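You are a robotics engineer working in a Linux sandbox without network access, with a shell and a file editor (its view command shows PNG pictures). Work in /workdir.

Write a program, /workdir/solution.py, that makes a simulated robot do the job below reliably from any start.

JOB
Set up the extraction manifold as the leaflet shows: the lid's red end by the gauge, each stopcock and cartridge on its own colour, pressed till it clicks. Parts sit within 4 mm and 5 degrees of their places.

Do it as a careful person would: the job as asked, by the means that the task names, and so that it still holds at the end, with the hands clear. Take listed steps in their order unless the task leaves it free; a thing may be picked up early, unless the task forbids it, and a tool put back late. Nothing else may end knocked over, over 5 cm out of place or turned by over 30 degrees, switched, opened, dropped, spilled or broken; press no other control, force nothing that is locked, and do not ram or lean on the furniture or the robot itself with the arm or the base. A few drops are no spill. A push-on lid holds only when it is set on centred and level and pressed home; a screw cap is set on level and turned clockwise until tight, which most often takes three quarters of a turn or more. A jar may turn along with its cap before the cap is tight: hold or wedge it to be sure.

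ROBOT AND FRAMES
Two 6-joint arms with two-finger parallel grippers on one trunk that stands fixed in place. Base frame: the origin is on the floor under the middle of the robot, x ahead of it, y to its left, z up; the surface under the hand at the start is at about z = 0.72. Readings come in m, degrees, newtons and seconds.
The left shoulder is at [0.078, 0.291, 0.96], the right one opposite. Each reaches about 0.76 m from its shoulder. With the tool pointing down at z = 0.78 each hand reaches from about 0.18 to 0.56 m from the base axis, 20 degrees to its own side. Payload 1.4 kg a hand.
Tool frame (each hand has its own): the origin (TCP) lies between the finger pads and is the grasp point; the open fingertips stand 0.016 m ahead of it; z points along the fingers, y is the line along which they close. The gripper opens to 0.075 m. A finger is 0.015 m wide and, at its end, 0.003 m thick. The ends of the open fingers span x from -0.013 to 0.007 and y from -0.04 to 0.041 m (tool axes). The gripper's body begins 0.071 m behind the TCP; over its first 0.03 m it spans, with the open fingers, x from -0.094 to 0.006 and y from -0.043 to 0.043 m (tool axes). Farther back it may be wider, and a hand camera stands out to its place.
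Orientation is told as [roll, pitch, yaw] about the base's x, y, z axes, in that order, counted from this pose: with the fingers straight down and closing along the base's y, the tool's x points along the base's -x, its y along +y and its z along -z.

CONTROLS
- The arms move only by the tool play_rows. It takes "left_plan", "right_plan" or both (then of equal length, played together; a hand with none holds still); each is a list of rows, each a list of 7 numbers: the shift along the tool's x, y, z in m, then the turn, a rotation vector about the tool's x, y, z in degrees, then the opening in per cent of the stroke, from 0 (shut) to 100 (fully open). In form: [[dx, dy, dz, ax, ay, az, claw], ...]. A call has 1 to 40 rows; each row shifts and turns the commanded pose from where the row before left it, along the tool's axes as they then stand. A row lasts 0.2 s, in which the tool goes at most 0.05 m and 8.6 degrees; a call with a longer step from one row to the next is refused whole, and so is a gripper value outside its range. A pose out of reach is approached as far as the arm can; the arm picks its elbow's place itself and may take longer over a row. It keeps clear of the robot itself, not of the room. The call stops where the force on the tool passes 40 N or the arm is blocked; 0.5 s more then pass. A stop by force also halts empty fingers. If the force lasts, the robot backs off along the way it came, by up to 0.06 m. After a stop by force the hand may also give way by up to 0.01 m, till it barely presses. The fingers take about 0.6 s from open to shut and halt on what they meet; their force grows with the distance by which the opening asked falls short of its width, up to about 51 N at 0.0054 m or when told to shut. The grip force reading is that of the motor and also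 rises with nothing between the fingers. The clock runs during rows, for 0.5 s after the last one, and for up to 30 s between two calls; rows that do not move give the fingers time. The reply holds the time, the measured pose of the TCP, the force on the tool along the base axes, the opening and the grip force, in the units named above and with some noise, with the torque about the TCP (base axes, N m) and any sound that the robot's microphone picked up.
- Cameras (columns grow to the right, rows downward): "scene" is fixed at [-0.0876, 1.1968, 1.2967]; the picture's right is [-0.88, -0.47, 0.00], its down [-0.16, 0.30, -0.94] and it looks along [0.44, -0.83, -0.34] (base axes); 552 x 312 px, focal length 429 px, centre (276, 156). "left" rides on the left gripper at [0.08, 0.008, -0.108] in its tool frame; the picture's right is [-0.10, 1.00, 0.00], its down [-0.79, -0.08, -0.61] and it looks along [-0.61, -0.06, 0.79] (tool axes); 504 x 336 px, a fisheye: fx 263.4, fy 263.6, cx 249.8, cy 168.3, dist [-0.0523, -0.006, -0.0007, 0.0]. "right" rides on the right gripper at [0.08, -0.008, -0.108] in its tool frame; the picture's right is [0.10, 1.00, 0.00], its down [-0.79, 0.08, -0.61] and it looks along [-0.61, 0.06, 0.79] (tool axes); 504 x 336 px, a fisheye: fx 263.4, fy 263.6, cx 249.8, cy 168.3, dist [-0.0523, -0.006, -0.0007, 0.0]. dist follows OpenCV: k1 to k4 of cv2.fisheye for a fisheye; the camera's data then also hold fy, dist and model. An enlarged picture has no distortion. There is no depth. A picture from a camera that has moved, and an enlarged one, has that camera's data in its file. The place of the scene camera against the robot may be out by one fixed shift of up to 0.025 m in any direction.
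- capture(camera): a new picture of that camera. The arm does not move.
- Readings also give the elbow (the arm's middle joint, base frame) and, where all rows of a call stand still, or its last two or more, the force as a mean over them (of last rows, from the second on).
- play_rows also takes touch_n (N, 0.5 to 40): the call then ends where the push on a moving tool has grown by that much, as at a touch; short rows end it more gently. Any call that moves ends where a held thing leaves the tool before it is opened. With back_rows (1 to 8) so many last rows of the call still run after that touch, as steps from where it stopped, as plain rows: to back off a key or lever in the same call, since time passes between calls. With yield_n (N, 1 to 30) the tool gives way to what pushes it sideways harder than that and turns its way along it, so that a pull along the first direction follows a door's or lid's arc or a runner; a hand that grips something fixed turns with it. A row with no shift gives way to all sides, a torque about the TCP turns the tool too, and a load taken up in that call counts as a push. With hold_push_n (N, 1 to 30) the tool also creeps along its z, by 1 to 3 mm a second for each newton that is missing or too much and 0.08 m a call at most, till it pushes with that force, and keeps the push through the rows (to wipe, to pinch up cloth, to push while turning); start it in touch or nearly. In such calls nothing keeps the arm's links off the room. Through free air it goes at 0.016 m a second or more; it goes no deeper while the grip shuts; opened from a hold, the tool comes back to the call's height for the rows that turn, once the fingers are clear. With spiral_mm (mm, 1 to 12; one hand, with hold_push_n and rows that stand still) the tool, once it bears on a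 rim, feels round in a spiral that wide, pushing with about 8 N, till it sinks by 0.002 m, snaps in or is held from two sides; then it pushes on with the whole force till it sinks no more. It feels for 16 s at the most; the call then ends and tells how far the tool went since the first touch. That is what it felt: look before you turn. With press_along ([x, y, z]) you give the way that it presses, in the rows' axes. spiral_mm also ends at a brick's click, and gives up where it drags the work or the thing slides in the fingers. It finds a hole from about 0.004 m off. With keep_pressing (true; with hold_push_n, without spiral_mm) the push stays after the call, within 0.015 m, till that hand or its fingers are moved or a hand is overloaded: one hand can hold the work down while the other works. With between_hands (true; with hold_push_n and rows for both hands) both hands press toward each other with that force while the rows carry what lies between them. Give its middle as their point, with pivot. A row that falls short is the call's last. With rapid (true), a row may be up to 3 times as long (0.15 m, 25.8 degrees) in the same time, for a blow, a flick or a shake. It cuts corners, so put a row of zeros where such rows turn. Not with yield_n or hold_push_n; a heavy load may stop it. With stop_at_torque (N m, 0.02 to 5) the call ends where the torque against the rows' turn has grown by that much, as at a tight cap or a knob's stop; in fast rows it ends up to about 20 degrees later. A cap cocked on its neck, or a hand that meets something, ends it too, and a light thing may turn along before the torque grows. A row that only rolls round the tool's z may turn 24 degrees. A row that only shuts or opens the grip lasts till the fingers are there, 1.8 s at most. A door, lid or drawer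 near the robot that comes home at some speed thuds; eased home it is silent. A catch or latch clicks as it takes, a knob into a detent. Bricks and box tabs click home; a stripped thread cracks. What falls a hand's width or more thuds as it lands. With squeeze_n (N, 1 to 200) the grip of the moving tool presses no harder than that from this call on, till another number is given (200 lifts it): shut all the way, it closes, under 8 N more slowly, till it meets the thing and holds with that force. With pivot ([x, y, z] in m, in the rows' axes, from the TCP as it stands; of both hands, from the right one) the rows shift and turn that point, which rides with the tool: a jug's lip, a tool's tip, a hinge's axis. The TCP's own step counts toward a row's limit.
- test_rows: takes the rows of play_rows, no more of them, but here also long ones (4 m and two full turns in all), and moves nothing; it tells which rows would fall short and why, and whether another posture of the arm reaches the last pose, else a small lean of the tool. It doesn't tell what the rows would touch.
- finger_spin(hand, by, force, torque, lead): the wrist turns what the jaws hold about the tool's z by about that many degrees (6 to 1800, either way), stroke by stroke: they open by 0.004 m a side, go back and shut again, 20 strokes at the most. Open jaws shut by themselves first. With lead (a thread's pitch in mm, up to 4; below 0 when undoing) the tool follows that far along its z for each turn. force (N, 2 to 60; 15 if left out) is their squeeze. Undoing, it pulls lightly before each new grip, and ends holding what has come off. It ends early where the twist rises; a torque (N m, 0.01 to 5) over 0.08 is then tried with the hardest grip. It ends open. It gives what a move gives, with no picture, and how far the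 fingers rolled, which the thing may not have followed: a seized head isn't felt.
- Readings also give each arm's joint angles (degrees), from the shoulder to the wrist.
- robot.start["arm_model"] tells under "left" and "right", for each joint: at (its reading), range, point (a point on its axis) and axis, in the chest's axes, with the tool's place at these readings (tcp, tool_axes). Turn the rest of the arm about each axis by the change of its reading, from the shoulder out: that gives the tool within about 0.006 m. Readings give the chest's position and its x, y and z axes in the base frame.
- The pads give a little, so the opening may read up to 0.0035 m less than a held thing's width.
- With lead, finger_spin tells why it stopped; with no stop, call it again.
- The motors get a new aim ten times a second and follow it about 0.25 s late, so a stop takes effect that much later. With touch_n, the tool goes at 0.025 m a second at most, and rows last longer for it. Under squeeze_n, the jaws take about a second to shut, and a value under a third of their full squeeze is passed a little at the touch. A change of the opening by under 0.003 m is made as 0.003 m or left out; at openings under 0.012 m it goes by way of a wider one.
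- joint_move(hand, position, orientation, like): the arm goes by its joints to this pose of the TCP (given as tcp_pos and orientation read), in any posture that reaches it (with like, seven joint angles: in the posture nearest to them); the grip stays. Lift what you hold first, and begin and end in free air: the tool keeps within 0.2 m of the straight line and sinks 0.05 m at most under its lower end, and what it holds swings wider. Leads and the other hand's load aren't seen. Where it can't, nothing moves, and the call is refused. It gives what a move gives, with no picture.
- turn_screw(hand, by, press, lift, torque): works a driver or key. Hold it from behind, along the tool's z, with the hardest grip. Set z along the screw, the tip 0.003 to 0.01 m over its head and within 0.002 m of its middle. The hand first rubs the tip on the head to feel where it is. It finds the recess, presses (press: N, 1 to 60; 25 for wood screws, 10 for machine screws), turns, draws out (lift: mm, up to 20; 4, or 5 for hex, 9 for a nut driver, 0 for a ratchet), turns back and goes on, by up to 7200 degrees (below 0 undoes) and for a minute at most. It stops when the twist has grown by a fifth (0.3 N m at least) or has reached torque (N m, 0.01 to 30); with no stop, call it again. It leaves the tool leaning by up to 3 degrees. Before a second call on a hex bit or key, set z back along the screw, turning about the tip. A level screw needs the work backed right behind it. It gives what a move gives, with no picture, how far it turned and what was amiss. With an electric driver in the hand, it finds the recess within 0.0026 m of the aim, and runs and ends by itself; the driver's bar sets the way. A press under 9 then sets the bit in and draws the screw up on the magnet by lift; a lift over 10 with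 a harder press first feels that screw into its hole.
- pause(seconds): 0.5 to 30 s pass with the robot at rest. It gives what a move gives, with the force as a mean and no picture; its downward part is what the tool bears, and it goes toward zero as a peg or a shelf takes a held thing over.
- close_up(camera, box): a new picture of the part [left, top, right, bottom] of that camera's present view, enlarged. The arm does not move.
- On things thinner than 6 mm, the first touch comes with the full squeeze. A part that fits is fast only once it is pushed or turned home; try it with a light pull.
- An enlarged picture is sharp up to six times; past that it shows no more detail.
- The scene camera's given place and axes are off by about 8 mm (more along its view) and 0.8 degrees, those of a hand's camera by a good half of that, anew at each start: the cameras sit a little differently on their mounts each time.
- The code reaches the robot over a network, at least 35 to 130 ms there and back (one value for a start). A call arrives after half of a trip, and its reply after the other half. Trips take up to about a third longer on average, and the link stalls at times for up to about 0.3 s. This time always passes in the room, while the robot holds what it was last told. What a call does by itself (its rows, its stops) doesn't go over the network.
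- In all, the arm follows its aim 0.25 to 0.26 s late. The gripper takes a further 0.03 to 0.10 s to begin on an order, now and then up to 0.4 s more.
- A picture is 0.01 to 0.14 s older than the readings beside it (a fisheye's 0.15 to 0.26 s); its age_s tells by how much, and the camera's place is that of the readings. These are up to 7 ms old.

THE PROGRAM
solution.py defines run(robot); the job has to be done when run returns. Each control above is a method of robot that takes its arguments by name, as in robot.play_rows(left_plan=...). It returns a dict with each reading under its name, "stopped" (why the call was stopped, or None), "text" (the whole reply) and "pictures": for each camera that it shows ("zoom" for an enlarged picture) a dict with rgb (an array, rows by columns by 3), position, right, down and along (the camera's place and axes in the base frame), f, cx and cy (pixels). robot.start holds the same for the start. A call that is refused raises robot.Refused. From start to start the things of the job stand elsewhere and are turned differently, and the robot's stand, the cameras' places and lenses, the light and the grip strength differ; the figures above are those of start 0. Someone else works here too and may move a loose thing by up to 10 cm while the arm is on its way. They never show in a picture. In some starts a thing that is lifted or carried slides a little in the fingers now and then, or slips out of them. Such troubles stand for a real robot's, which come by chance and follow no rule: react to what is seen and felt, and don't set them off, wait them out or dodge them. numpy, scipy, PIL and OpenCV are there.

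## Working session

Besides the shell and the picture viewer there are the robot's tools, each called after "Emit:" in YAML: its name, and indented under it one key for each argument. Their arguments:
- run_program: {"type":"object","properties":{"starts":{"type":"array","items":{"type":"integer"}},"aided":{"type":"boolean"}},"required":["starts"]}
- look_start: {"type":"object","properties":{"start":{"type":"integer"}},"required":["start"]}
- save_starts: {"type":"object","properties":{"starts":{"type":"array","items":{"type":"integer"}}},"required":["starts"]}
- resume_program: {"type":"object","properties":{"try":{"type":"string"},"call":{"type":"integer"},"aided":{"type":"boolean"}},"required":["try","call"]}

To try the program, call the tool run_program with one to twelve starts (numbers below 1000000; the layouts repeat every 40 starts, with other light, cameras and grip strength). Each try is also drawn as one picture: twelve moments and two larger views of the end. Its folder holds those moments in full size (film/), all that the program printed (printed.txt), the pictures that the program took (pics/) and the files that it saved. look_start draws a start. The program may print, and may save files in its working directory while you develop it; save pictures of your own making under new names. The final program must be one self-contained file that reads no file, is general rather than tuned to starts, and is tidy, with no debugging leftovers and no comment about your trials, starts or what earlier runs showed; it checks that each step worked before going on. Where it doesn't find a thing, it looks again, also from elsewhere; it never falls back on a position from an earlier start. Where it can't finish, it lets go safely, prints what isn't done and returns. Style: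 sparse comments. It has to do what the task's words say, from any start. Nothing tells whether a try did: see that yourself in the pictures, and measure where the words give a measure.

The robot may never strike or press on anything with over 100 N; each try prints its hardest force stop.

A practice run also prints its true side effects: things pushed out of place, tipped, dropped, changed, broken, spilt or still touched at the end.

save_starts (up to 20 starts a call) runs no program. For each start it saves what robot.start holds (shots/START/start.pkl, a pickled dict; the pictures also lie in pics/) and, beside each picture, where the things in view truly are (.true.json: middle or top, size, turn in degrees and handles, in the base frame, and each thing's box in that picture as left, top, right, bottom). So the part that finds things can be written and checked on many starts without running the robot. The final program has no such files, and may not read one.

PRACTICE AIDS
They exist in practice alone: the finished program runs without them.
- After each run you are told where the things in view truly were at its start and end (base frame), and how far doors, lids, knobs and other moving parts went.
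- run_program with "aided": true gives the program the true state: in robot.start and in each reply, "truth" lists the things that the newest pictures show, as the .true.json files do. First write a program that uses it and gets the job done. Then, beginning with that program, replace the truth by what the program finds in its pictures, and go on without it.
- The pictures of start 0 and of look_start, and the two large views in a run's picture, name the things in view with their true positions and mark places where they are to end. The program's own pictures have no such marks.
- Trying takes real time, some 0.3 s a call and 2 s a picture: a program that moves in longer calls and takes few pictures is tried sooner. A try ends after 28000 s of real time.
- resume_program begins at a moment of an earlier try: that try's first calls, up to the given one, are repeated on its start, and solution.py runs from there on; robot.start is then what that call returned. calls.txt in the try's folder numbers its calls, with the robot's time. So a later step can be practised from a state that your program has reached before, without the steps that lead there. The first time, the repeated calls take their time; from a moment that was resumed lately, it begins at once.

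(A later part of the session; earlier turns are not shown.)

```bash
cd /workdir && cat src/10_base.py src/20_arm.py
```

```text
"""Sets up the extraction manifold: carrier, vials, lid, stopcocks, cartridges."""
import math
import os
from contextlib import suppress
from copy import copy
from dataclasses import dataclass, field, replace
from functools import cache, cached_property
from itertools import combinations, product

os.environ.setdefault("OPENBLAS_NUM_THREADS", "1")

import cv2
import numpy as np
from numpy.linalg import inv

cv2.setNumThreads(1)

DEG = math.pi / 180
EX, EY, EZ = np.eye(3)
TABLE = 0.72
SIDES = {"left": 1, "right": -1}


class Failed(Exception):
    """A step did not work out."""


class Stuck(Failed):
    """There is no point in trying the step again just now."""


# ---------------------------------------------------------------- geometry

def norm(v):
    return np.sqrt((np.asarray(v) ** 2).sum(-1))


def unit(v):
    return np.asarray(v) / (norm(v)[..., None] + 1e-12)


def cross(a, b):
    a, b = np.asarray(a), np.asarray(b)
    return np.stack([a[..., 1] * b[..., 2] - a[..., 2] * b[..., 1],
                     a[..., 2] * b[..., 0] - a[..., 0] * b[..., 2],
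                     a[..., 0] * b[..., 1] - a[..., 1] * b[..., 0]], -1)


def skew(v):
    return cross(np.eye(3), np.asarray(v)[..., None, :])


def wrap(angle):
    return (angle + math.pi) % (2 * math.pi) - math.pi


def turn(axis, angle):
    """Rotation about axis 0, 1 or 2; the angle may be an array."""
    i, j = (axis + 1) % 3, (axis + 2) % 3
    R = np.zeros(np.shape(angle) + (3, 3))
    R[..., axis, axis] = 1
    R[..., i, i] = R[..., j, j] = np.cos(angle)
    R[..., j, i] = np.sin(angle)
    R[..., i, j] = -R[..., j, i]
    return R


def rot(vector):
    K, angle = skew(vector), norm(vector)[..., None, None] / math.pi
    return np.eye(3) + np.sinc(angle) * K + np.sinc(angle / 2) ** 2 / 2 * K @ K


def rotvec(R):
    v = np.array([R[2, 1] - R[1, 2], R[0, 2] - R[2, 0], R[1, 0] - R[0, 1]]) / 2
    sine, cosine = norm(v), (np.trace(R) - 1) / 2
    if sine < 1e-4 and cosine < 0:
        return cv2.Rodrigues(np.ascontiguousarray(R))[0].ravel()
    return v * (math.atan2(sine, cosine) / (sine + 1e-15))


def pose(R=None, p=(0, 0, 0)):
    R, p = np.eye(3) if R is None else R, np.asarray(p, float)
    T = np.zeros(np.broadcast_shapes(R.shape[:-2], p.shape[:-1]) + (4, 4))
    T[..., :3, :3], T[..., :3, 3], T[..., 3, 3] = R, p, 1
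    return T


def flat(x, y, z, yaw):
    return pose(turn(2, yaw), (x, y, z))


def apply(T, points):
    return np.asarray(points) @ T[:3, :3].T + T[:3, 3]


def shifted(T, shift):
    return pose(T[..., :3, :3], T[..., :3, 3] + shift)


def turned(T, vector, about):
    R = rot(vector)
    return pose(R @ T[:3, :3], about + R @ (T[:3, 3] - about))


def motion(twist, about):
    """The rigid motion with this shift of a point and this turn round it."""
    R = rot(twist[..., 3:])
    return pose(R, about + twist[..., :3] - R @ about)


def twist_of(change, about):
    return np.r_[apply(change, about) - about, rotvec(change[:3, :3])]


def yaw_of(T):
    return math.atan2(T[1, 0], T[0, 0])


def spin_between(a, b):
    """How far pose b is turned from pose a about its own z."""
    return yaw_of(a[:3, :3].T @ b[:3, :3])


def heading(angle):
    return np.array([math.cos(angle), math.sin(angle), 0.0])


def frame_along(z, x_hint):
    z = unit(z)
    x = unit(x_hint - z * (z @ x_hint))
    return np.stack([x, cross(z, x), z], 1)


# -------------------------------------------------------------- kinematics

DOWN = np.diag([-1.0, 1.0, -1.0])
WRIST_TO_TCP = np.array([0.044, 0.0, 0.16626])
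UPPER_ARM, FOREARM, WRIST_LINK = 0.26412, (-0.0601, 0.24503), 0.07422
LOW = np.array([-148, -88, 2, -88, 2, -118]) * DEG
HIGH = np.array([173, 118, 175, 88, 178, 118]) * DEG
STIFFNESS = np.array([80, 80, 80, 10, 10, 10.0])
# A finger's outline in the tool's x and z, with its thickness there.
FINGER = [(0.0055, 0.016, 0.002), (-0.009, 0.016, 0.002), (0.006, -0.012, 0.0065), (-0.032, -0.012, 0.0065),
          (0.006, -0.052, 0.022), (-0.064, -0.052, 0.022)]
LINK_MASS = np.array([1.4, 1.0, 0.45, 0.4, 0.7])


def shoulder(side):
    return np.array([0.06, 0.3 * SIDES[side], 0.96])


def chain(side, q):
    """Joint origins, joint axes and tool pose; q may be a stack of postures."""
    s, q = SIDES[side], np.asarray(q)
    R1 = turn(2, -s * q[..., 0])
    R2, R3, R4 = (R1 @ turn(1, q[..., 1:k].sum(-1)) for k in (2, 3, 4))
    R6 = R4 @ turn(0, -s * (q[..., 4] - math.pi / 2)) @ turn(2, -s * q[..., 5])
    p1 = shoulder(side) + 0 * R1[..., 0]
    p2 = p1 + 0.0199 * R1[..., 0]
    p3 = p2 + UPPER_ARM * R2[..., 2]
    p4 = p3 + FOREARM[0] * R3[..., 0] + FOREARM[1] * R3[..., 2]
    p5 = p4 + WRIST_LINK * R4[..., 2]
    origins = np.stack([p1, p2, p3, p4, p5, p5], -2)
    axes = np.stack([-s * R1[..., 2], R1[..., 1], R1[..., 1], R1[..., 1],
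                     -s * R4[..., 0], -s * R6[..., 2]], -2)
    return origins, axes, pose(R6, p5 + R6 @ WRIST_TO_TCP)


def fk(side, q):
    return chain(side, q)[2]


def ik(side, T):
    """Joint angles for tool poses, and their slack (rad) to limits and singular postures."""
    s, R = SIDES[side], T[..., :3, :3]
    w = T[..., :3, 3] - R @ WRIST_TO_TCP - shoulder(side)
    azimuth = np.arctan2(w[..., 1], w[..., 0])
    L = turn(2, -azimuth) @ R
    lean = -np.arcsin(np.clip(L[..., 1, 2], -1, 1))
    pitch = np.arctan2(L[..., 0, 2], L[..., 2, 2]) % (2 * math.pi)
    M = turn(0, -lean) @ turn(1, -pitch) @ L
    r = np.hypot(w[..., 0], w[..., 1]) - 0.0199 - WRIST_LINK * np.sin(pitch)
    z = w[..., 2] - WRIST_LINK * np.cos(pitch)
    fore = math.hypot(*FOREARM)
    c = (r * r + z * z - UPPER_ARM ** 2 - fore ** 2) / (2 * UPPER_ARM * fore)
    bend = np.arccos(np.clip(c, -1, 1))
    q2 = np.arctan2(r, z) - np.arctan2(fore * np.sin(bend), UPPER_ARM + fore * np.cos(bend))
    q3 = bend + math.atan2(-FOREARM[0], FOREARM[1])
    q = np.stack([-s * azimuth, q2, q3, pitch - q2 - q3, math.pi / 2 - s * lean,
                  -s * np.arctan2(M[..., 1, 0], M[..., 0, 0])], -1)
    slack = np.minimum(np.minimum(q - LOW, HIGH - q).min(-1), 72 * DEG - abs(lean))
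    return q, np.minimum(slack, (bend - 12 * DEG) / 2 - np.maximum(c - 1, 0))


def jacobian(side, q, point=(0, 0, 0)):
    """Rows: velocity of a point given in the tool frame, then angular velocity."""
    origins, axes, T = chain(side, q)
    point = T[..., :3, 3] + T[..., :3, :3] @ point
    return np.swapaxes(np.concatenate([cross(axes, point[..., None, :] - origins), axes], -1), -1, -2)


def gravity_torque(side, q):
    origins, axes, T = chain(side, q)
    wrist, ahead = origins[..., 4, :], T[..., :3, 2]
    centres = np.stack([(origins[..., k, :] + origins[..., k + 1, :]) / 2 for k in (1, 2, 3)]
                       + [wrist + 0.02 * ahead, wrist + 0.075 * ahead + 0.005 * T[..., :3, 0]], -2)
    borne = LINK_MASS * (np.arange(1, 6) >= np.arange(6)[:, None])
    lever = borne @ centres - borne.sum(1)[:, None] * origins
    return (cross(lever, -9.81 * EZ) * axes).sum(-1)


# ------------------------------------------------------------------ the arms

SAG = np.array([0, 0.05, 0.07, 0.2, 0.3, 0]) * DEG
LASH = np.array([0.12, 0.05, 0.03, 0.07, 0.1, 0.16]) * DEG
LOADED_LASH = np.array([0, 0.04, 0.0, 0.13, 0.08, 0.07]) * DEG
DRAG = np.array([0.3, 0.3, 0.4, 0.55, 0.72, 0.52]) * DEG
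DRAG_PER_NM = np.array([0, 0.11, 0.11, 0.45, 0.3, 0]) * DEG
# How far a nudge of each joint tends to go wrong: going on, and turning back.
SCATTER = np.array([[0.06, 0.2, 0.2, 0.06, 0.06, 0.07], [0.2, 0.35, 0.35, 0.14, 0.14, 0.15]]) * DEG
NUDGES = [list(joints) for count in range(1, 6) for joints in combinations((0, 2, 3, 4, 5), count)]
STROKE = 0.075
LEAN = turned(np.eye(4), (0, -1.1 * DEG, 0), np.array([0.28, 0, TABLE]))


def read_pose(reply, side):
    roll, pitch, yaw = np.array(reply[side + "_orientation"]) * DEG
    return pose(turn(2, yaw) @ turn(1, pitch) @ turn(0, roll) @ DOWN, reply[side + "_tcp_pos"])


class Arm:
    """One soft arm. Callers deal in true poses; offsets, sag and friction are made up for here."""

    def __init__(self, robot, side):
        self.robot, self.side = robot, side
        self.offset, self.base, self.bias = np.zeros(6), LEAN, np.zeros(3)
        self.claw, self.way = 100.0, np.zeros(6)
        self.held, self.grasp, self.width, self.weight, self.clicked = None, np.eye(4), 0.0, 0.0, False
        # Lag of each joint behind its command: (drag + drag per N m * load) * way + bias.
        self.lag = np.stack([DRAG, DRAG_PER_NM, np.zeros(6)], 1)
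        self.lag_cov = np.array([np.diag([0.25 * DEG, 0.3 * k + 1e-6, 0.3 * DEG]) ** 2 for k in DRAG_PER_NM])
        self.read(robot.start)
        self.other, self.adrift = None, True
        self.aim, self.aim_pose = self.motor, read_pose(robot.start, side)
        picture = robot.start["pictures"][side]
        self.mount = inv(read_pose(robot.start, side)) @ picture_pose(picture)
        self.lens, self.cast = Lens(picture), np.ones(3, np.float32)

    # -- where it is

    def read(self, reply):
        self.reply, side = reply, self.side
        q = np.array(reply[side + "_joint angles"])[[0, 1, 3, 4, 5, 6]] * DEG
        J = jacobian(side, q)[:3]
        miss = np.array(reply[side + "_tcp_pos"]) - fk(side, q)[:3, 3]
        self.motor = q + J.T @ np.linalg.solve(J @ J.T + 0.05 * np.eye(3), miss)
        self.gap = reply[side + "_finger_gap"]
        self.clicked |= "snap" in reply["text"] or "click" in reply["text"]
        self.correct(0)

    def correct(self, shift):
        """Takes note that hereabouts the tool is off by this much."""
        self.base, self.bias = shifted(self.base, shift), self.bias + shift
        if self.held:
            self.held.pose = self.tool @ inv(self.grasp)

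    def anchor(self):
        """At the start and after a stop the command isn't known exactly, so it is set anew."""
        self.aim = self.motor + self.lead(self.motor, 0 * self.way)
        self.aim_pose = fk(self.side, self.aim)
        R = self.aim_pose[:3, :3] @ DOWN
        angles = np.arctan2((R[2, 1], -R[2, 0], R[1, 0]), (R[2, 2], norm(R[:2, 0]), R[0, 0])) / DEG
        with suppress(self.robot.Refused):
            self.read(self.robot.joint_move(hand=self.side, position=self.aim_pose[:3, 3].tolist(), orientation=angles.tolist(),
                                            like=list(self.reply[self.side + "_joint angles"])))
            self.adrift = bool(self.reply["stopped"])
        note("anchored", self.side, not self.adrift, (self.aim - self.motor) / DEG)

    def wind(self, q, way):
        """How far the links stand from the motors."""
        torque = gravity_torque(self.side, q)
        return self.offset + SAG * torque + LOADED_LASH * np.tanh(torque / 0.05) - LASH * way

    @property
    def q(self):
        return self.motor + self.wind(self.motor, self.way)

    @property
    def tool(self):
        return self.fk(self.q)

    def fk(self, q):
        return self.base @ fk(self.side, q)

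    def ik(self, T):
        return ik(self.side, inv(self.base) @ T)

    def jacobian(self, q, point):
        return np.kron(np.eye(2), self.base[:3, :3]) @ jacobian(self.side, q, point)

    # -- what it holds

    def hold(self, thing, place):
        self.held, thing.pose, self.grasp = thing, place, inv(place) @ self.tool

    @property
    def tip(self):
        """The held thing's lower end in the tool frame."""
        return inv(self.grasp)[:3, 3]

    @property
    def emptied(self):
        return self.claw == 0 and self.gap < max(self.width - 0.005, 0.0012)

    def tool_for(self, station, height):
        return shifted(station.pose, height * EZ) @ self.grasp

    def set_gap(self, gap):
        self.claw = float(np.clip(100 * gap / STROKE, 0, 100))

    def grip(self, gap, rows):
        self.set_gap(gap)
        self.send([self.aim] * rows)

    # -- friction

    def _lag_terms(self, q, way):
        load = abs(gravity_torque(self.side, q))
        return np.stack([way, way * load, np.ones_like(load)], -1)

    def lead(self, q, way):
        """How far the command must lie beyond the motors to move them this way."""
        borne = self.weight * self.jacobian(q, self.tip)[..., 2, :] / STIFFNESS if self.weight else 0
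        return (self._lag_terms(q, way) * self.lag).sum(-1) + borne

    def command(self, q, way):
        return q - self.wind(q, way) + self.lead(q, way)

    @property
    def stray(self):
        """How the present lag differs from the expected one."""
        return self.aim - self.motor - self.lead(self.motor, self.way)

    def learn(self, before):
        moved = (self.motor - before) * self.way > 0.3 * DEG
        terms, miss = self._lag_terms(self.motor, self.way), self.stray
        for j in np.flatnonzero(moved & (abs(miss) < 1.2 * DEG) & (not self.weight)):
            self.lag_cov[j][2, 2] += (0.03 * DEG) ** 2
            spread = self.lag_cov[j] @ terms[j]
            gain = spread / (terms[j] @ spread + (0.2 * DEG) ** 2)
            self.lag[j] += gain * miss[j]
            self.lag_cov[j] -= np.outer(gain, spread)

    def aims_for(self, path):
        """Commands that make the links follow these joint angles; joints that needn't move are eased."""
        path, ways = np.array(path), []
        here, way = self.q, self.way.copy()
        for k, q in enumerate(path):
            soon = path[min(k + 2, len(path) - 1)] - here
            way = np.where(abs(soon) > 0.1 * DEG, np.sign(soon), way)
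            here = np.where((q - here) * way > 0, q, here)
            ways.append(way)
        still = (abs(path - self.q) <= 0.1 * DEG).all(0)
        slack = self.motor + self.lead(self.motor, 0 * way)
        eased = slack + np.clip((self.aim - slack) / 2, -DRAG, DRAG)
        self.way = way
        return np.where(still, eased, self.command(path, np.array(ways)))

    # -- moving

    def rows(self, aims):
        """Rows of play_rows that lead through these commanded joint angles."""
        rows, ahead = [], [np.clip(aim, LOW + [0, 0, 14 * DEG, 0, 0, 0], HIGH) for aim in aims]
        while ahead:
            T = fk(self.side, ahead[0])
            step = inv(self.aim_pose) @ T
            shift, spin = step[:3, 3], rotvec(step[:3, :3]) / DEG
            if norm(shift) > 0.049 or norm(spin) > 8.5:
                ahead.insert(0, (self.aim + ahead[0]) / 2)
            else:
                rows.append([*shift.tolist(), *spin.tolist(), self.claw])
                self.aim, self.aim_pose = ahead.pop(0), T
        return rows

    def send(self, aims):
        note_aims(self, aims)
        if abs(np.diff([self.aim, *aims], axis=0)).max() > 30 * DEG:
            raise Failed("a pose is out of the arm's reach")
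        return play({self: self.rows(aims)})

    def follow(self, path, free=True):
        before = self.motor
        stopped = self.send(self.aims_for([*path, path[-1]]))
        if free and not stopped:
            self.learn(before)
        return stopped

    def joint_path(self, goal, start, pace):
        T = fk(self.side, np.linspace(start, goal, 9))
        steps = inv(T[:-1]) @ T[1:]
        need = max(norm(steps[:, :3, 3]).max() / 0.04, max(norm(rotvec(s[:3, :3])) for s in steps) / (7 * DEG))
        return list(np.linspace(start, goal, int(8 * need / pace) + 2)[1:])

    def glide(self, goal, step=0.01, free=True):
        """Moves the tool along a straight line."""
        start = self.tool
        twist = twist_of(goal @ inv(start), start[:3, 3])
        count = int(max(norm(twist[:3]) / step, norm(twist[3:]) / (4 * DEG))) + 1
        poses = motion(np.linspace(0, 1, count + 1)[1:, None] * twist, start[:3, 3]) @ start
        return self.follow(self.ik(poses)[0], free)

    def rise(self, height, step=0.008, free=False):
        return self.glide(shifted(self.tool, height * EZ), step, free)

    def swung(self, q, point, height):
        """The posture in which the shoulder alone has brought a point of the tool to this height."""
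        q = q.copy()
        for _ in range(3):
            q[1] += (height - apply(self.fk(q), point)[2]) / self.jacobian(q, point)[2, 1]
        return q

    def above(self, goal, point, height):
        return self.swung(self.ik(goal)[0], point, apply(goal, point)[2] + height)

    def dip(self, point, height):
        """Moves the shoulder alone, so that the tool keeps to a known arc however the joint sticks."""
        count = int(abs(apply(self.tool, point)[2] - height) / 0.005) + 1
        return self.follow(np.linspace(self.q, self.swung(self.q, point, height), count + 1)[1:], False)

    def settle(self, point, height):
        for _ in range(2):
            if abs(apply(self.tool, point)[2] - height) > 0.0012:
                self.nudge(self.swung(self.q, point, height) - self.q)

    def take_aim(self, goal, point, within, turn_within, tries=5):
        """Nudges as few joints as will do, till a dip would bring a point of the tool to its place in the goal.

        Returns how far the point has been moved."""
        start = apply(self.tool, point)
        scale = np.r_[within, within, 0.006, np.ones(3) * turn_within]
        for tried in range(tries + 1):
            q = self.swung(self.q, point, apply(goal, point)[2])
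            T, J = self.fk(q), self.jacobian(q, point)
            miss = twist_of(goal @ inv(T), apply(T, point)) / scale
            effect = (J - np.outer(J[:, 1] * (1, 1, 0, 1, 1, 1), J[2] / J[2, 1])) / scale[:, None]
            least, change = miss @ miss, np.zeros(6)
            if norm((miss * scale)[:3]) > 0.04 or norm((miss * scale)[3:]) > 25 * DEG:
                raise Failed("the hand is far from its aim")
            if tried == tries or norm(miss[:2]) < 1 and norm(miss[3:]) < 1.5:
                break
            for joints in NUDGES:
                step = np.zeros(6)
                step[joints] = np.linalg.lstsq(effect[:, joints], miss, rcond=None)[0]
                scatter = np.where(step * self.way > 0, *SCATTER) * (step != 0) * norm(effect.T)
                cost = norm(effect @ step - miss) ** 2 + scatter @ scatter * (0.3 if tried < 2 else 1)
                if cost < least and abs(step).max() < 12 * DEG:
                    least, change = cost, step
            if not change.any():
                break
            note_nudge(self, miss * scale, change)
            self.nudge(change)
        note("aimed", tried, 1000 * (miss * scale)[:2], (miss * scale)[3:] / DEG)
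        return norm(apply(self.tool, point) - start)

    def nudge(self, change):
        way = np.where(change == 0, self.way, np.sign(change))
        spare = np.where(way == self.way, np.clip(self.stray * way, -0.1 * DEG, 0.5 * DEG), 0) * way
        aim = np.where(change == 0, self.aim, self.command(self.q + change, way) + spare)
        self.way = way
        self.send([aim] * 2)

    def press(self, goal, push, at, rows=3):
        """Makes for a pose, with a push at a point of the tool that grows over the rows."""
        q = self.ik(goal)[0]
        self.way = np.where(abs(q - self.q) > 0.1 * DEG, np.sign(q - self.q), self.way)
        aim = self.command(q, self.way) + push @ self.jacobian(q, at)[:3] / STIFFNESS
        return self.send([*np.linspace(self.aim, aim, rows + 1)[1:], aim])

    def urge(self, way, length, most):
        """Steps the fingertips along this way, pushing as hard as that takes up to the most; returns how far they got."""
        start, gone, push, risen = self.tool, 0.0, 0.0, 0.0
        for _ in range(16):
            if gone < length and push <= most:
                self.press(shifted(start, (gone + 0.005) * way - risen * EZ), push * (way - 0.25 * EZ), PADS, 2)
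                moved = apply(self.tool, PADS) - apply(start, PADS)
                note("urged", push, 1000 * moved @ way, 1000 * moved[2])
                push = push + 1.5 if moved @ way < gone + 0.002 else max(push - 1.5, 0)
                gone, risen = moved @ way, np.clip(risen + 0.7 * moved[2], -0.004, 0.008)
        return gone


def play(plans):
    """Plays the rows of one or both arms; tells why they were stopped, if they were."""
    one, length = next(iter(plans)), max(len(rows) for rows in plans.values())
    for first in range(0, length, 40):
        count = min(40, length - first)
        reply = one.robot.play_rows(**{arm.side + "_plan": (rows[first:] + [[0] * 6 + [arm.claw]] * count)[:count]
                                       for arm, rows in plans.items()})
        for arm in one, one.other:
            arm.read(reply)
            arm.adrift |= bool(reply["stopped"]) or f"{arm.side} hand out of reach" in reply["text"]
        note_reply(reply, plans)
        for arm in one, one.other:
            if arm.adrift and (reply["stopped"] or first + count == length):
                arm.anchor()
        for arm in plans:
            if arm.held and arm.emptied:
                raise Failed(f"the {arm.held.kind} left the fingers")
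        if reply["stopped"]:
            return reply["stopped"]
    return None
```

```bash
cd /workdir && cat src/90_dev.py src/70_bench.py && cat build.py sm.py lg.sh t92.py
```

```text
import pickle, time, traceback, glob, sys
np.set_printoptions(precision=2, suppress=True, linewidth=200)
DEV = dict(n=0, t=0.0, keys=None, calls=0, aims=None, log=None, last=[], t0=time.time())


def note(*a):
    line = " ".join([f"[{DEV['t']:.0f}]"] + [f"{x:.4g}" if isinstance(x, (float, np.floating)) else str(x) for x in a])
    DEV['last'] = DEV['last'][-1:] + [line]
    print(line, file=DEV['log'] or sys.stdout, flush=True)


def note_aims(arm, aims):
    DEV['aims'] = dict(aim0=arm.aim, motor0=arm.motor, aims=np.array(aims), who=sys._getframe(2).f_code.co_name)


def note_nudge(arm, miss, change):
    note("  nudge", 1000 * miss[:2], miss[3:] / DEG, "by", change / DEG)


def note_leg(leg):
    note("leg", leg.arm.side, leg.cost, "tilt", tilt_of(leg.grasp) / DEG, 1000 * leg.grasp[:3, 3], f"w{leg.width} to", leg.station.host, leg.station.pose[:3, 3])


def note_reply(r, plans):
    DEV['t'] = r['time_s']
    if DEV['t'] > DEV.get('limit', 1e9):
        raise TimeoutError('limit')
    if DEV['keys'] is None:
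        DEV['keys'] = {l.split(':')[0] for l in r['text'].splitlines()} | {s + '_mean force' for s in SIDES} | {'stops so far'}
    for l in r['text'].splitlines():
        if l.split(':')[0] not in DEV['keys'] and 'joints allow' not in l:
            note("SAYS", l)
    with open("moves.pkl", "ab") as f:
        for arm in plans:
            pickle.dump(dict(DEV['aims'] or {}, t=DEV['t'], side=arm.side, aim=arm.aim, motor=arm.motor, way=arm.way, weight=arm.weight, force=r[arm.side + '_ft_force'],
                             lead=arm.lead(arm.motor, arm.way), held=arm.held and arm.held.kind, stopped=r['stopped'], gap=arm.gap), f)
    DEV['aims'] = None


def overlay(view, things, others):
    im = view.rgb.copy()
    for o in outlines_of(things, view, others, 0.002):
        for p, s in zip(o.pixels, o.scores()):
            cv2.circle(im, np.round(p * 8).astype(int), 7, (0, 255, 255) if s > 0.3 else (255, 0, 255), -1, cv2.LINE_AA, 3)
    return im


def plain(t):
    return dict(vars(t), host=None)


def note_fit(label, things, fits, others, extra=(), views=None):
    DEV['n'] += 1
    n, views = DEV['n'], views or fits[0].views
    for thing, found in zip(things, fits):
        new = found.thing
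        note(f"fit{n}", label, thing, f"q{found.quality:.2f}", *[f"{s.mean():.2f}/{len(s)}" for s in found.scores if len(s) and len(views) > 1], 1000 * (new.centre - thing.centre),
             rotvec(new.pose[:3, :3] @ thing.pose[:3, :3].T) / DEG)
    data, shown = [], [f.thing for f in fits] + [t.moved(fits[-1].change) for t in extra]
    for i, v in enumerate(views):
        cv2.imwrite(f"f{n:03d}_{label}{i}.jpg", overlay(v, shown, others)[..., ::-1], [1, 85])
        data.append(dict(png=cv2.imencode(".png", v.rgb, [16, 1])[1], lens=vars(v.lens).copy(), side=v.arm.side, motor=v.motor, way=v.way, gap=v.gap, other_arm=v.other_arm,
                         q=v.q, pose=v.pose, mount=v.arm.mount, cast=v.arm.cast, base=v.arm.base, offset=v.arm.offset))
    with open("fits.pkl", "ab") as f:
        pickle.dump(dict(n=n, t=DEV['t'], label=label, thing=[plain(t) for t in things], found=[plain(t) for t in shown], q=[f.quality for f in fits],
                         views=data, others=[plain(t) for t in others]), f)


def note_search(thing, found, views, others):
    note_fit("search", [thing], [found] if found else [], others, (), views) if views else note("no views")


def note_lid(label, job, lid, station):
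    miss = twist_of(inv(station.pose) @ lid.pose, np.zeros(3))
    T = {t['name']: t for t in DEV.get('truth', [])}
    a, b = next((t for n, t in T.items() if 'tank' in n), None), next((t for n, t in T.items() if 'lid' in n), None)
    true = ""
    if a and b:
        d = (np.array(b['centre']) - a['centre']) @ turn(2, a['yaw'] * DEG)
        true = f"TRUE {1000 * d} z{b['centre'][2]} yaw {b['yaw'] - a['yaw']} tilt {b['tilt']} tank {a['centre']} {a['yaw']}"
    note("LID", label, 1000 * miss[:3], miss[3:] / DEG, true)


class Counted:
    def __init__(self, robot):
        self.robot, self.start, self.Refused = robot, robot.start, robot.Refused

    def __getattr__(self, name):
        def call(**k):
            DEV['calls'] += 1
            r = getattr(self.robot, name)(**k)
            DEV['truth'] = list({t['name']: t for t in DEV.get('truth', []) + list(r.get('truth') or [])}.values())
            DEV['stamp'] = r.get('time_s', DEV.get('stamp'))
            return r
        return call


def note_checkpoint(job, label):
    r = job.robot.pause(seconds=0.5)
    for a in job.arms:
        a.read(r)
    ref = lambda t: t and job.things.index(t)
    state = dict(things=[dict(vars(t), host=ref(t.host)) for t in job.things], posts=[astuple(p) for p in job.posts], marks=job.marks, outline=job.outline, time=r['time_s'], calls=DEV['calls'],
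                 arms=[{k: vars(v) if k == 'lens' else ref(v) if k == 'held' else v for k, v in vars(a).items() if k not in ('robot', 'reply', 'other')} for a in job.arms])
    pickle.dump(state, open(f"cp_{r['time_s']:.1f}.pkl", "wb"))
    note("CHECKPOINT", label, "call", DEV['calls'], f"cpu {time.process_time():.0f} wall {time.time() - DEV['t0']:.0f}")


def restore(robot, path=None):
    state = pickle.load(open(path or sorted(glob.glob(f"/workdir/runs/*_start{start_number()}*/cp_{robot.start['time_s']:.1f}.pkl"))[-1], "rb"))
    job = Job.__new__(Job)
    job.robot, job.things, job.posts, job.arms = robot, [Thing(**t) for t in state['things']], [Solids(*p) for p in state['posts']], []
    job.marks = state.get('marks', np.array([p.pose[0, :3, 3] + (p.size[0, 2] - 0.01) * EZ for p in job.posts]))
    job.outline = state.get('outline', cv2.convexHull(np.float32([t.corners[:, :2] for t in job.things]).reshape(-1, 2))[:, 0])
    for t in job.things:
        t.host = None if t.host is None else job.things[t.host]
    for d in state['arms']:
        a = Arm.__new__(Arm)
        a.__dict__.update(d, robot=robot, lens=Lens.__new__(Lens), held=None if d['held'] is None else job.things[d['held']])
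        a.lens.__dict__.update(d['lens'])
        if robot:
            a.read(robot.start)
            a.anchor()
        job.arms.append(a)
    job.arms[0].other, job.arms[1].other = job.arms[::-1]
    DEV['calls'] = state['calls']
    return job


def start_number():
    import re
    return int(re.search(r"start(\d+)", os.getcwd()).group(1))


def dev_run(robot, steps):
    DEV['log'] = open("log.txt", "w")
    robot = Counted(robot)
    try:
        if robot.start['time_s'] > 1:
            job = restore(robot)
        else:
            job = Job(robot)
            job.survey()
            note("things", len(job.things))
            note_checkpoint(job, "survey")
        steps(job)
    except Exception as e:
        traceback.print_exc(file=DEV['log'])
        print("EXC", repr(e), "after", DEV['last'][-1][:100])
    note("cpu", time.process_time())
# ---------------------------------------------------------------- what the robot knows of the bench

SURVEY = np.array([
    (57, 48, 48, 80, 122, 31), (50, 20, 100, 45, 115, -10), (57, -10, 141, 19, 134, -69), (45, 25, 96, 60, 130, -107),
    (23, 18, 92, 54, 99, -104), (5, 0, 100, 72, 88, -15), (-29, -25, 145, 39, 60, 106), (-28, 6, 116, 37, 61, 108),
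    (-41, 19, 99, 55, 55, 70), (-50, 0, 105, 68, 70, 0)]) * DEG
PARKED = np.array([-50, -22, 112, 75, 90, 0]) * DEG
PARTS = ("stopcock", "cartridge")


class Bench:
    def __init__(self, robot):
        self.robot = robot
        self.arms = [Arm(robot, side) for side in SIDES]
        self.arms[0].other, self.arms[1].other = self.arms[::-1]
        self.things, self.posts, self.marks, self.outline = [], [], np.zeros((0, 3)), None

    def the(self, kind, colour=UNKNOWN):
        return next((t for t in self.things if t.kind == kind and t.colour == colour), None)

    def others(self, *these):
        return [t for t in self.things if t not in these and not t.lost]

    def space(self, *without, arm=None):
        """All that is in the way but these things; given an arm, the other arm too."""
        other = arm_solids(arm.other, arm.other.q) if arm else []
        return Space([BODY] + [t.hull for t in self.others(*without)] + self.posts + other, self.outline)

    def stack(self, thing):
        """The thing and all that rests on it."""
        return [thing] + [u for t in self.things if t.host is thing for u in self.stack(t)]

    def relocate(self, thing, place):
        change = place @ inv(thing.pose)
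        for t in self.stack(thing):
            t.pose = change @ t.pose

    # -- pictures

    def view(self, picture, arm):
        other = arm.other
        centres, radii = arm_spheres(other, other.q[None], other.gap)
        return View(picture, arm, (centres[0], radii + 0.001))

    def picture(self, arm):
        return self.view(self.robot.capture(camera=arm.side)["pictures"][arm.side], arm)

    def zoom(self, arm, points, margin):
        """An enlarged picture of these points and a margin round them."""
        local = apply(inv(arm.tool @ arm.mount), points)
        pixels = arm.lens.project(local)
        low, high = pixels.min(0), pixels.max(0)
        size = max((high - low).max() + 2 * margin * arm.lens.f[0] / norm(local).mean(), 84)
        if size > 260:
            return self.picture(arm)
        corner = np.clip((low + high - size) / 2, 0, arm.lens.size - size - 1)
        box = [int(v) for v in (*corner, *(corner + size))]
        return self.view(self.robot.close_up(camera=arm.side, box=box)["pictures"]["zoom"], arm)

    # -- the first look round

    def survey(self):
        views = [View(self.robot.start["pictures"][arm.side], arm) for arm in self.arms]
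        for arm in self.arms:
            arm.anchor()
        for goals in zip(SURVEY, SURVEY[::-1]):
            before = [arm.motor for arm in self.arms]
            play({arm: arm.rows(arm.aims_for(arm.joint_path(q, arm.q, 1) + [q] * 2)) for arm, q in zip(self.arms, goals)})
            for arm, motor in zip(self.arms, before):
                arm.learn(motor)
                views.append(self.picture(arm))
        self.interpret(views)

    def interpret(self, views):
        marks = calibrate(self.arms, views)
        for arm in self.arms:
            arm.cast = bench_cast([v for v in views if v.arm is arm])
        overhead = Overhead(views, BENCH)
        for kind in SIGNS:
            found = find_big(kind, overhead, self.things)
            if found and found.quality > 0.3:
                self.things.append(found.thing)
        for colour in range(6):
            fits = find_lying(PARTS, colour, overhead, self.things)
            for kind in PARTS:
                if self.the(kind + " rack"):
                    fits += find_standing(kind, colour, overhead, self.the(kind + " rack"), self.things)
                found = best([f for f in fits if f.thing.kind == kind and f.thing.centre[0] < 0.7])
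                if found and found.quality > 0.35:
                    self.things.append(found.thing)
        if not self.things:
            raise Failed("nothing was found on the bench")
        self.level(views, marks)
        self.outline = cv2.convexHull(np.float32([t.corners[:, :2] for t in self.things]).reshape(-1, 2))[:, 0]
        self.count_vials()
        self.marks = marks[(marks > (0.24, -0.9, TABLE + 0.012)).all(1) & (marks < (0.95, 0.9, 1.05)).all(1)]
        self.fence()

    def count_vials(self):
        rack = self.the("vial rack")
        if rack and not rack.lost and not self.the("vial"):
            self.things += [Thing("vial", rack.pose @ flat(x, 0, SEAT["vial"], 0), UNKNOWN, rack, SUNK["vial"]) for x in row(0.04)]

    def fence(self):
        """Landmarks that belong to none of the job's things are kept away from."""
        self.posts = []
        self.marks = self.marks[self.space().clearance(self.marks[:, None], np.zeros(1), 0.03) > 0.025]
        self.posts = posts_under(self.marks)

    def level(self, views, marks):
        """Turns the robot's frame so that what rests on the bench rests at its height."""
        feet = [t.at() for t in self.things if t.kind in SIGNS]
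        for part in (t for t in self.things if t.axis[2] < 0.5):
            loose = spread_matrix((0.005, 0.01, 0.01), (0.3, 0.01, 0.6), frame_along(part.axis, EZ))
            part.pose = fit([part], loose, best_views(part, views, 8), self.others(part), 0.003).thing.pose
            feet += [part.at(LYING[part.kind][0]) - LYING[part.kind][1] * EZ] * 2
        middle = np.array([0.45, 0, TABLE])
        feet = np.array(feet).reshape(-1, 3) - middle
        X = np.c_[feet[:, :2], np.ones(len(feet))]
        by_x, by_y, height = np.linalg.solve(X.T @ X + np.diag([0.01, 0.01, 0.1]), X.T @ feet[:, 2])
        change = shifted(turned(np.eye(4), (-by_y, by_x, 0), middle), -height * EZ)
        marks[:] = apply(change, marks)
        for arm in self.arms:
            arm.base = change @ arm.base
        for thing in self.things:
            thing.pose = rested(replace(thing, pose=change @ thing.pose))


def rested(thing):
    """The nearest pose in which the thing rests on the bench or stands in its rack."""
    if thing.kind in LYING and thing.axis[2] < 0.7:
        x, y, _ = thing.at(LYING[thing.kind][0])
        roll = yaw_of(frame_along(thing.axis, EZ).T @ thing.pose[:3, :3])
        return laid(thing.kind, thing.colour, x, y, math.atan2(thing.axis[1], thing.axis[0]), roll, TABLE).pose
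    return flat(*thing.centre[:2], TABLE + SEAT.get(thing.kind, 0), yaw_of(thing.pose))
import sys,glob,re
files=sorted(glob.glob('/workdir/src/[0-8]*.py'))
src='\n\n'.join(open(f).read().rstrip('\n')+'\n' for f in files)
if sys.argv[1]=='final':
    src=re.sub(r'(?m)^\s*note(_\w+)?\(.*\)\n','',src)
else:
    src+='\n\n'+open('/workdir/src/90_dev.py').read()+'\n\n'+open(f'/workdir/exp/{sys.argv[1]}.py').read()
compile(src,'solution.py','exec'); open('/workdir/solution.py','w').write(src); print(len(src.splitlines()),'lines')
# one line a thing: python3 sm.py RUN [starts]
import sys,glob,re
run=sys.argv[1]
for d in sorted(glob.glob(f'/workdir/runs/{run}_start*'),key=lambda d:int(re.search(r'start(\d+)',d).group(1))):
    s=re.search(r'start(\d+)',d).group(1)
    if sys.argv[2:] and s not in sys.argv[2:]: continue
    out=[f'S{s}:']; pk=None; last=None
    try: L=open(d+'/log.txt').read().splitlines()
    except: print(s,'no log'); continue
    for l in L:
        m=re.match(r'\[(\d+)\] (\S+) ?(.*)',l)
        if not m:
            if 'Error' in l: out.append(' !!'+l[:80])
            continue
        t,k,r=m.groups(); w=r.split(); x=None
        if k=='==': x=' |'+''.join(a[0] for a in w)+'@'+t
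        elif k=='leg': x=f" {w[0][0]}{float(w[3]):.0f}".replace('-0','0')
        elif k=='PECK': x='.'
        elif k=='tilting': x=','
        elif k=='shut': x='^'
        elif k=='SEATED': x='*'
        elif k=='CHECKPOINT': x='OK' if w[0]!='survey' else ''
        elif k in('TROUBLE','STUCK'): x=' ['+re.sub(r'\[.*|the |\w+ (stopcock|cartridge) |vial |carrier |lid ','',r).strip()[:22]+']'
        elif k.startswith('fit') and w[0]=='search': x='?'
        elif k=='SAYS' and 'snap' not in r and 'so far' not in r: x=' <'+r[:28]+'>'
        elif k=='cpu': x=f' END@{t} cpu{float(w[0]):.0f}'
        if x and not (x==last and len(x)>1): out.append(x)
        if x: last=x
    print(''.join(out)[:int(__import__('os').environ.get('W',900))])
#!/bin/bash
# lg.sh RUN START FROM TO [grep -v pattern]
awk -v a=$3 -v b=$4 '{t=substr($1,2,length($1)-2)+0; if(t>=a&&t<=b) print}' /workdir/runs/$1_start$2/log.txt | grep -v "so far\|${5:-nudge\|arrived}" | sed 's/  */ /g; s/\[ /[/g; s/ \]/]/g' | cut -c1-${W:-170}
import re,sys
run=sys.argv[1]
for s in map(int,sys.argv[2:]):
    o=[]; 
    for l in open(f'runs/{run}_start{s}/log.txt'):
        t=l.split()[0]
        if 'OFFSET' in l or '== lid' in l and not o: o.append('\n   ')
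        if ' push ' in l and 'tool z' in l:
            m=re.search(r'push (\w)\w+ \[(.*?)\]',l); w=[round(float(x)) for x in m.group(2).split()]; cur=m.group(1)+('+x' if w[0]>0 else '-x' if w[0]<0 else '+y' if w[1]>0 else '-y')
        if 'urged' in l: f=float(l.split()[2])
        if 'LID' in l:
            z=re.search(r' z(0\.\d+) .*tilt (\S+)',l); z=f"{round(float(z.group(1))*1000)-846}/{z.group(2)}" if z else '?'
            if 'before' in l: b=z
            else: o.append(f" [{b} {cur} {'went' if 'True' in l else 'stop'}{f:.0f} {z}]")
        if 'TROUBLE' in l: o.append(' !'+l.split('TROUBLE')[1][:30].strip())
        if 'CHECKPOINT lid' in l: o.append(' OK'+t)
    print(s,''.join(o))
```

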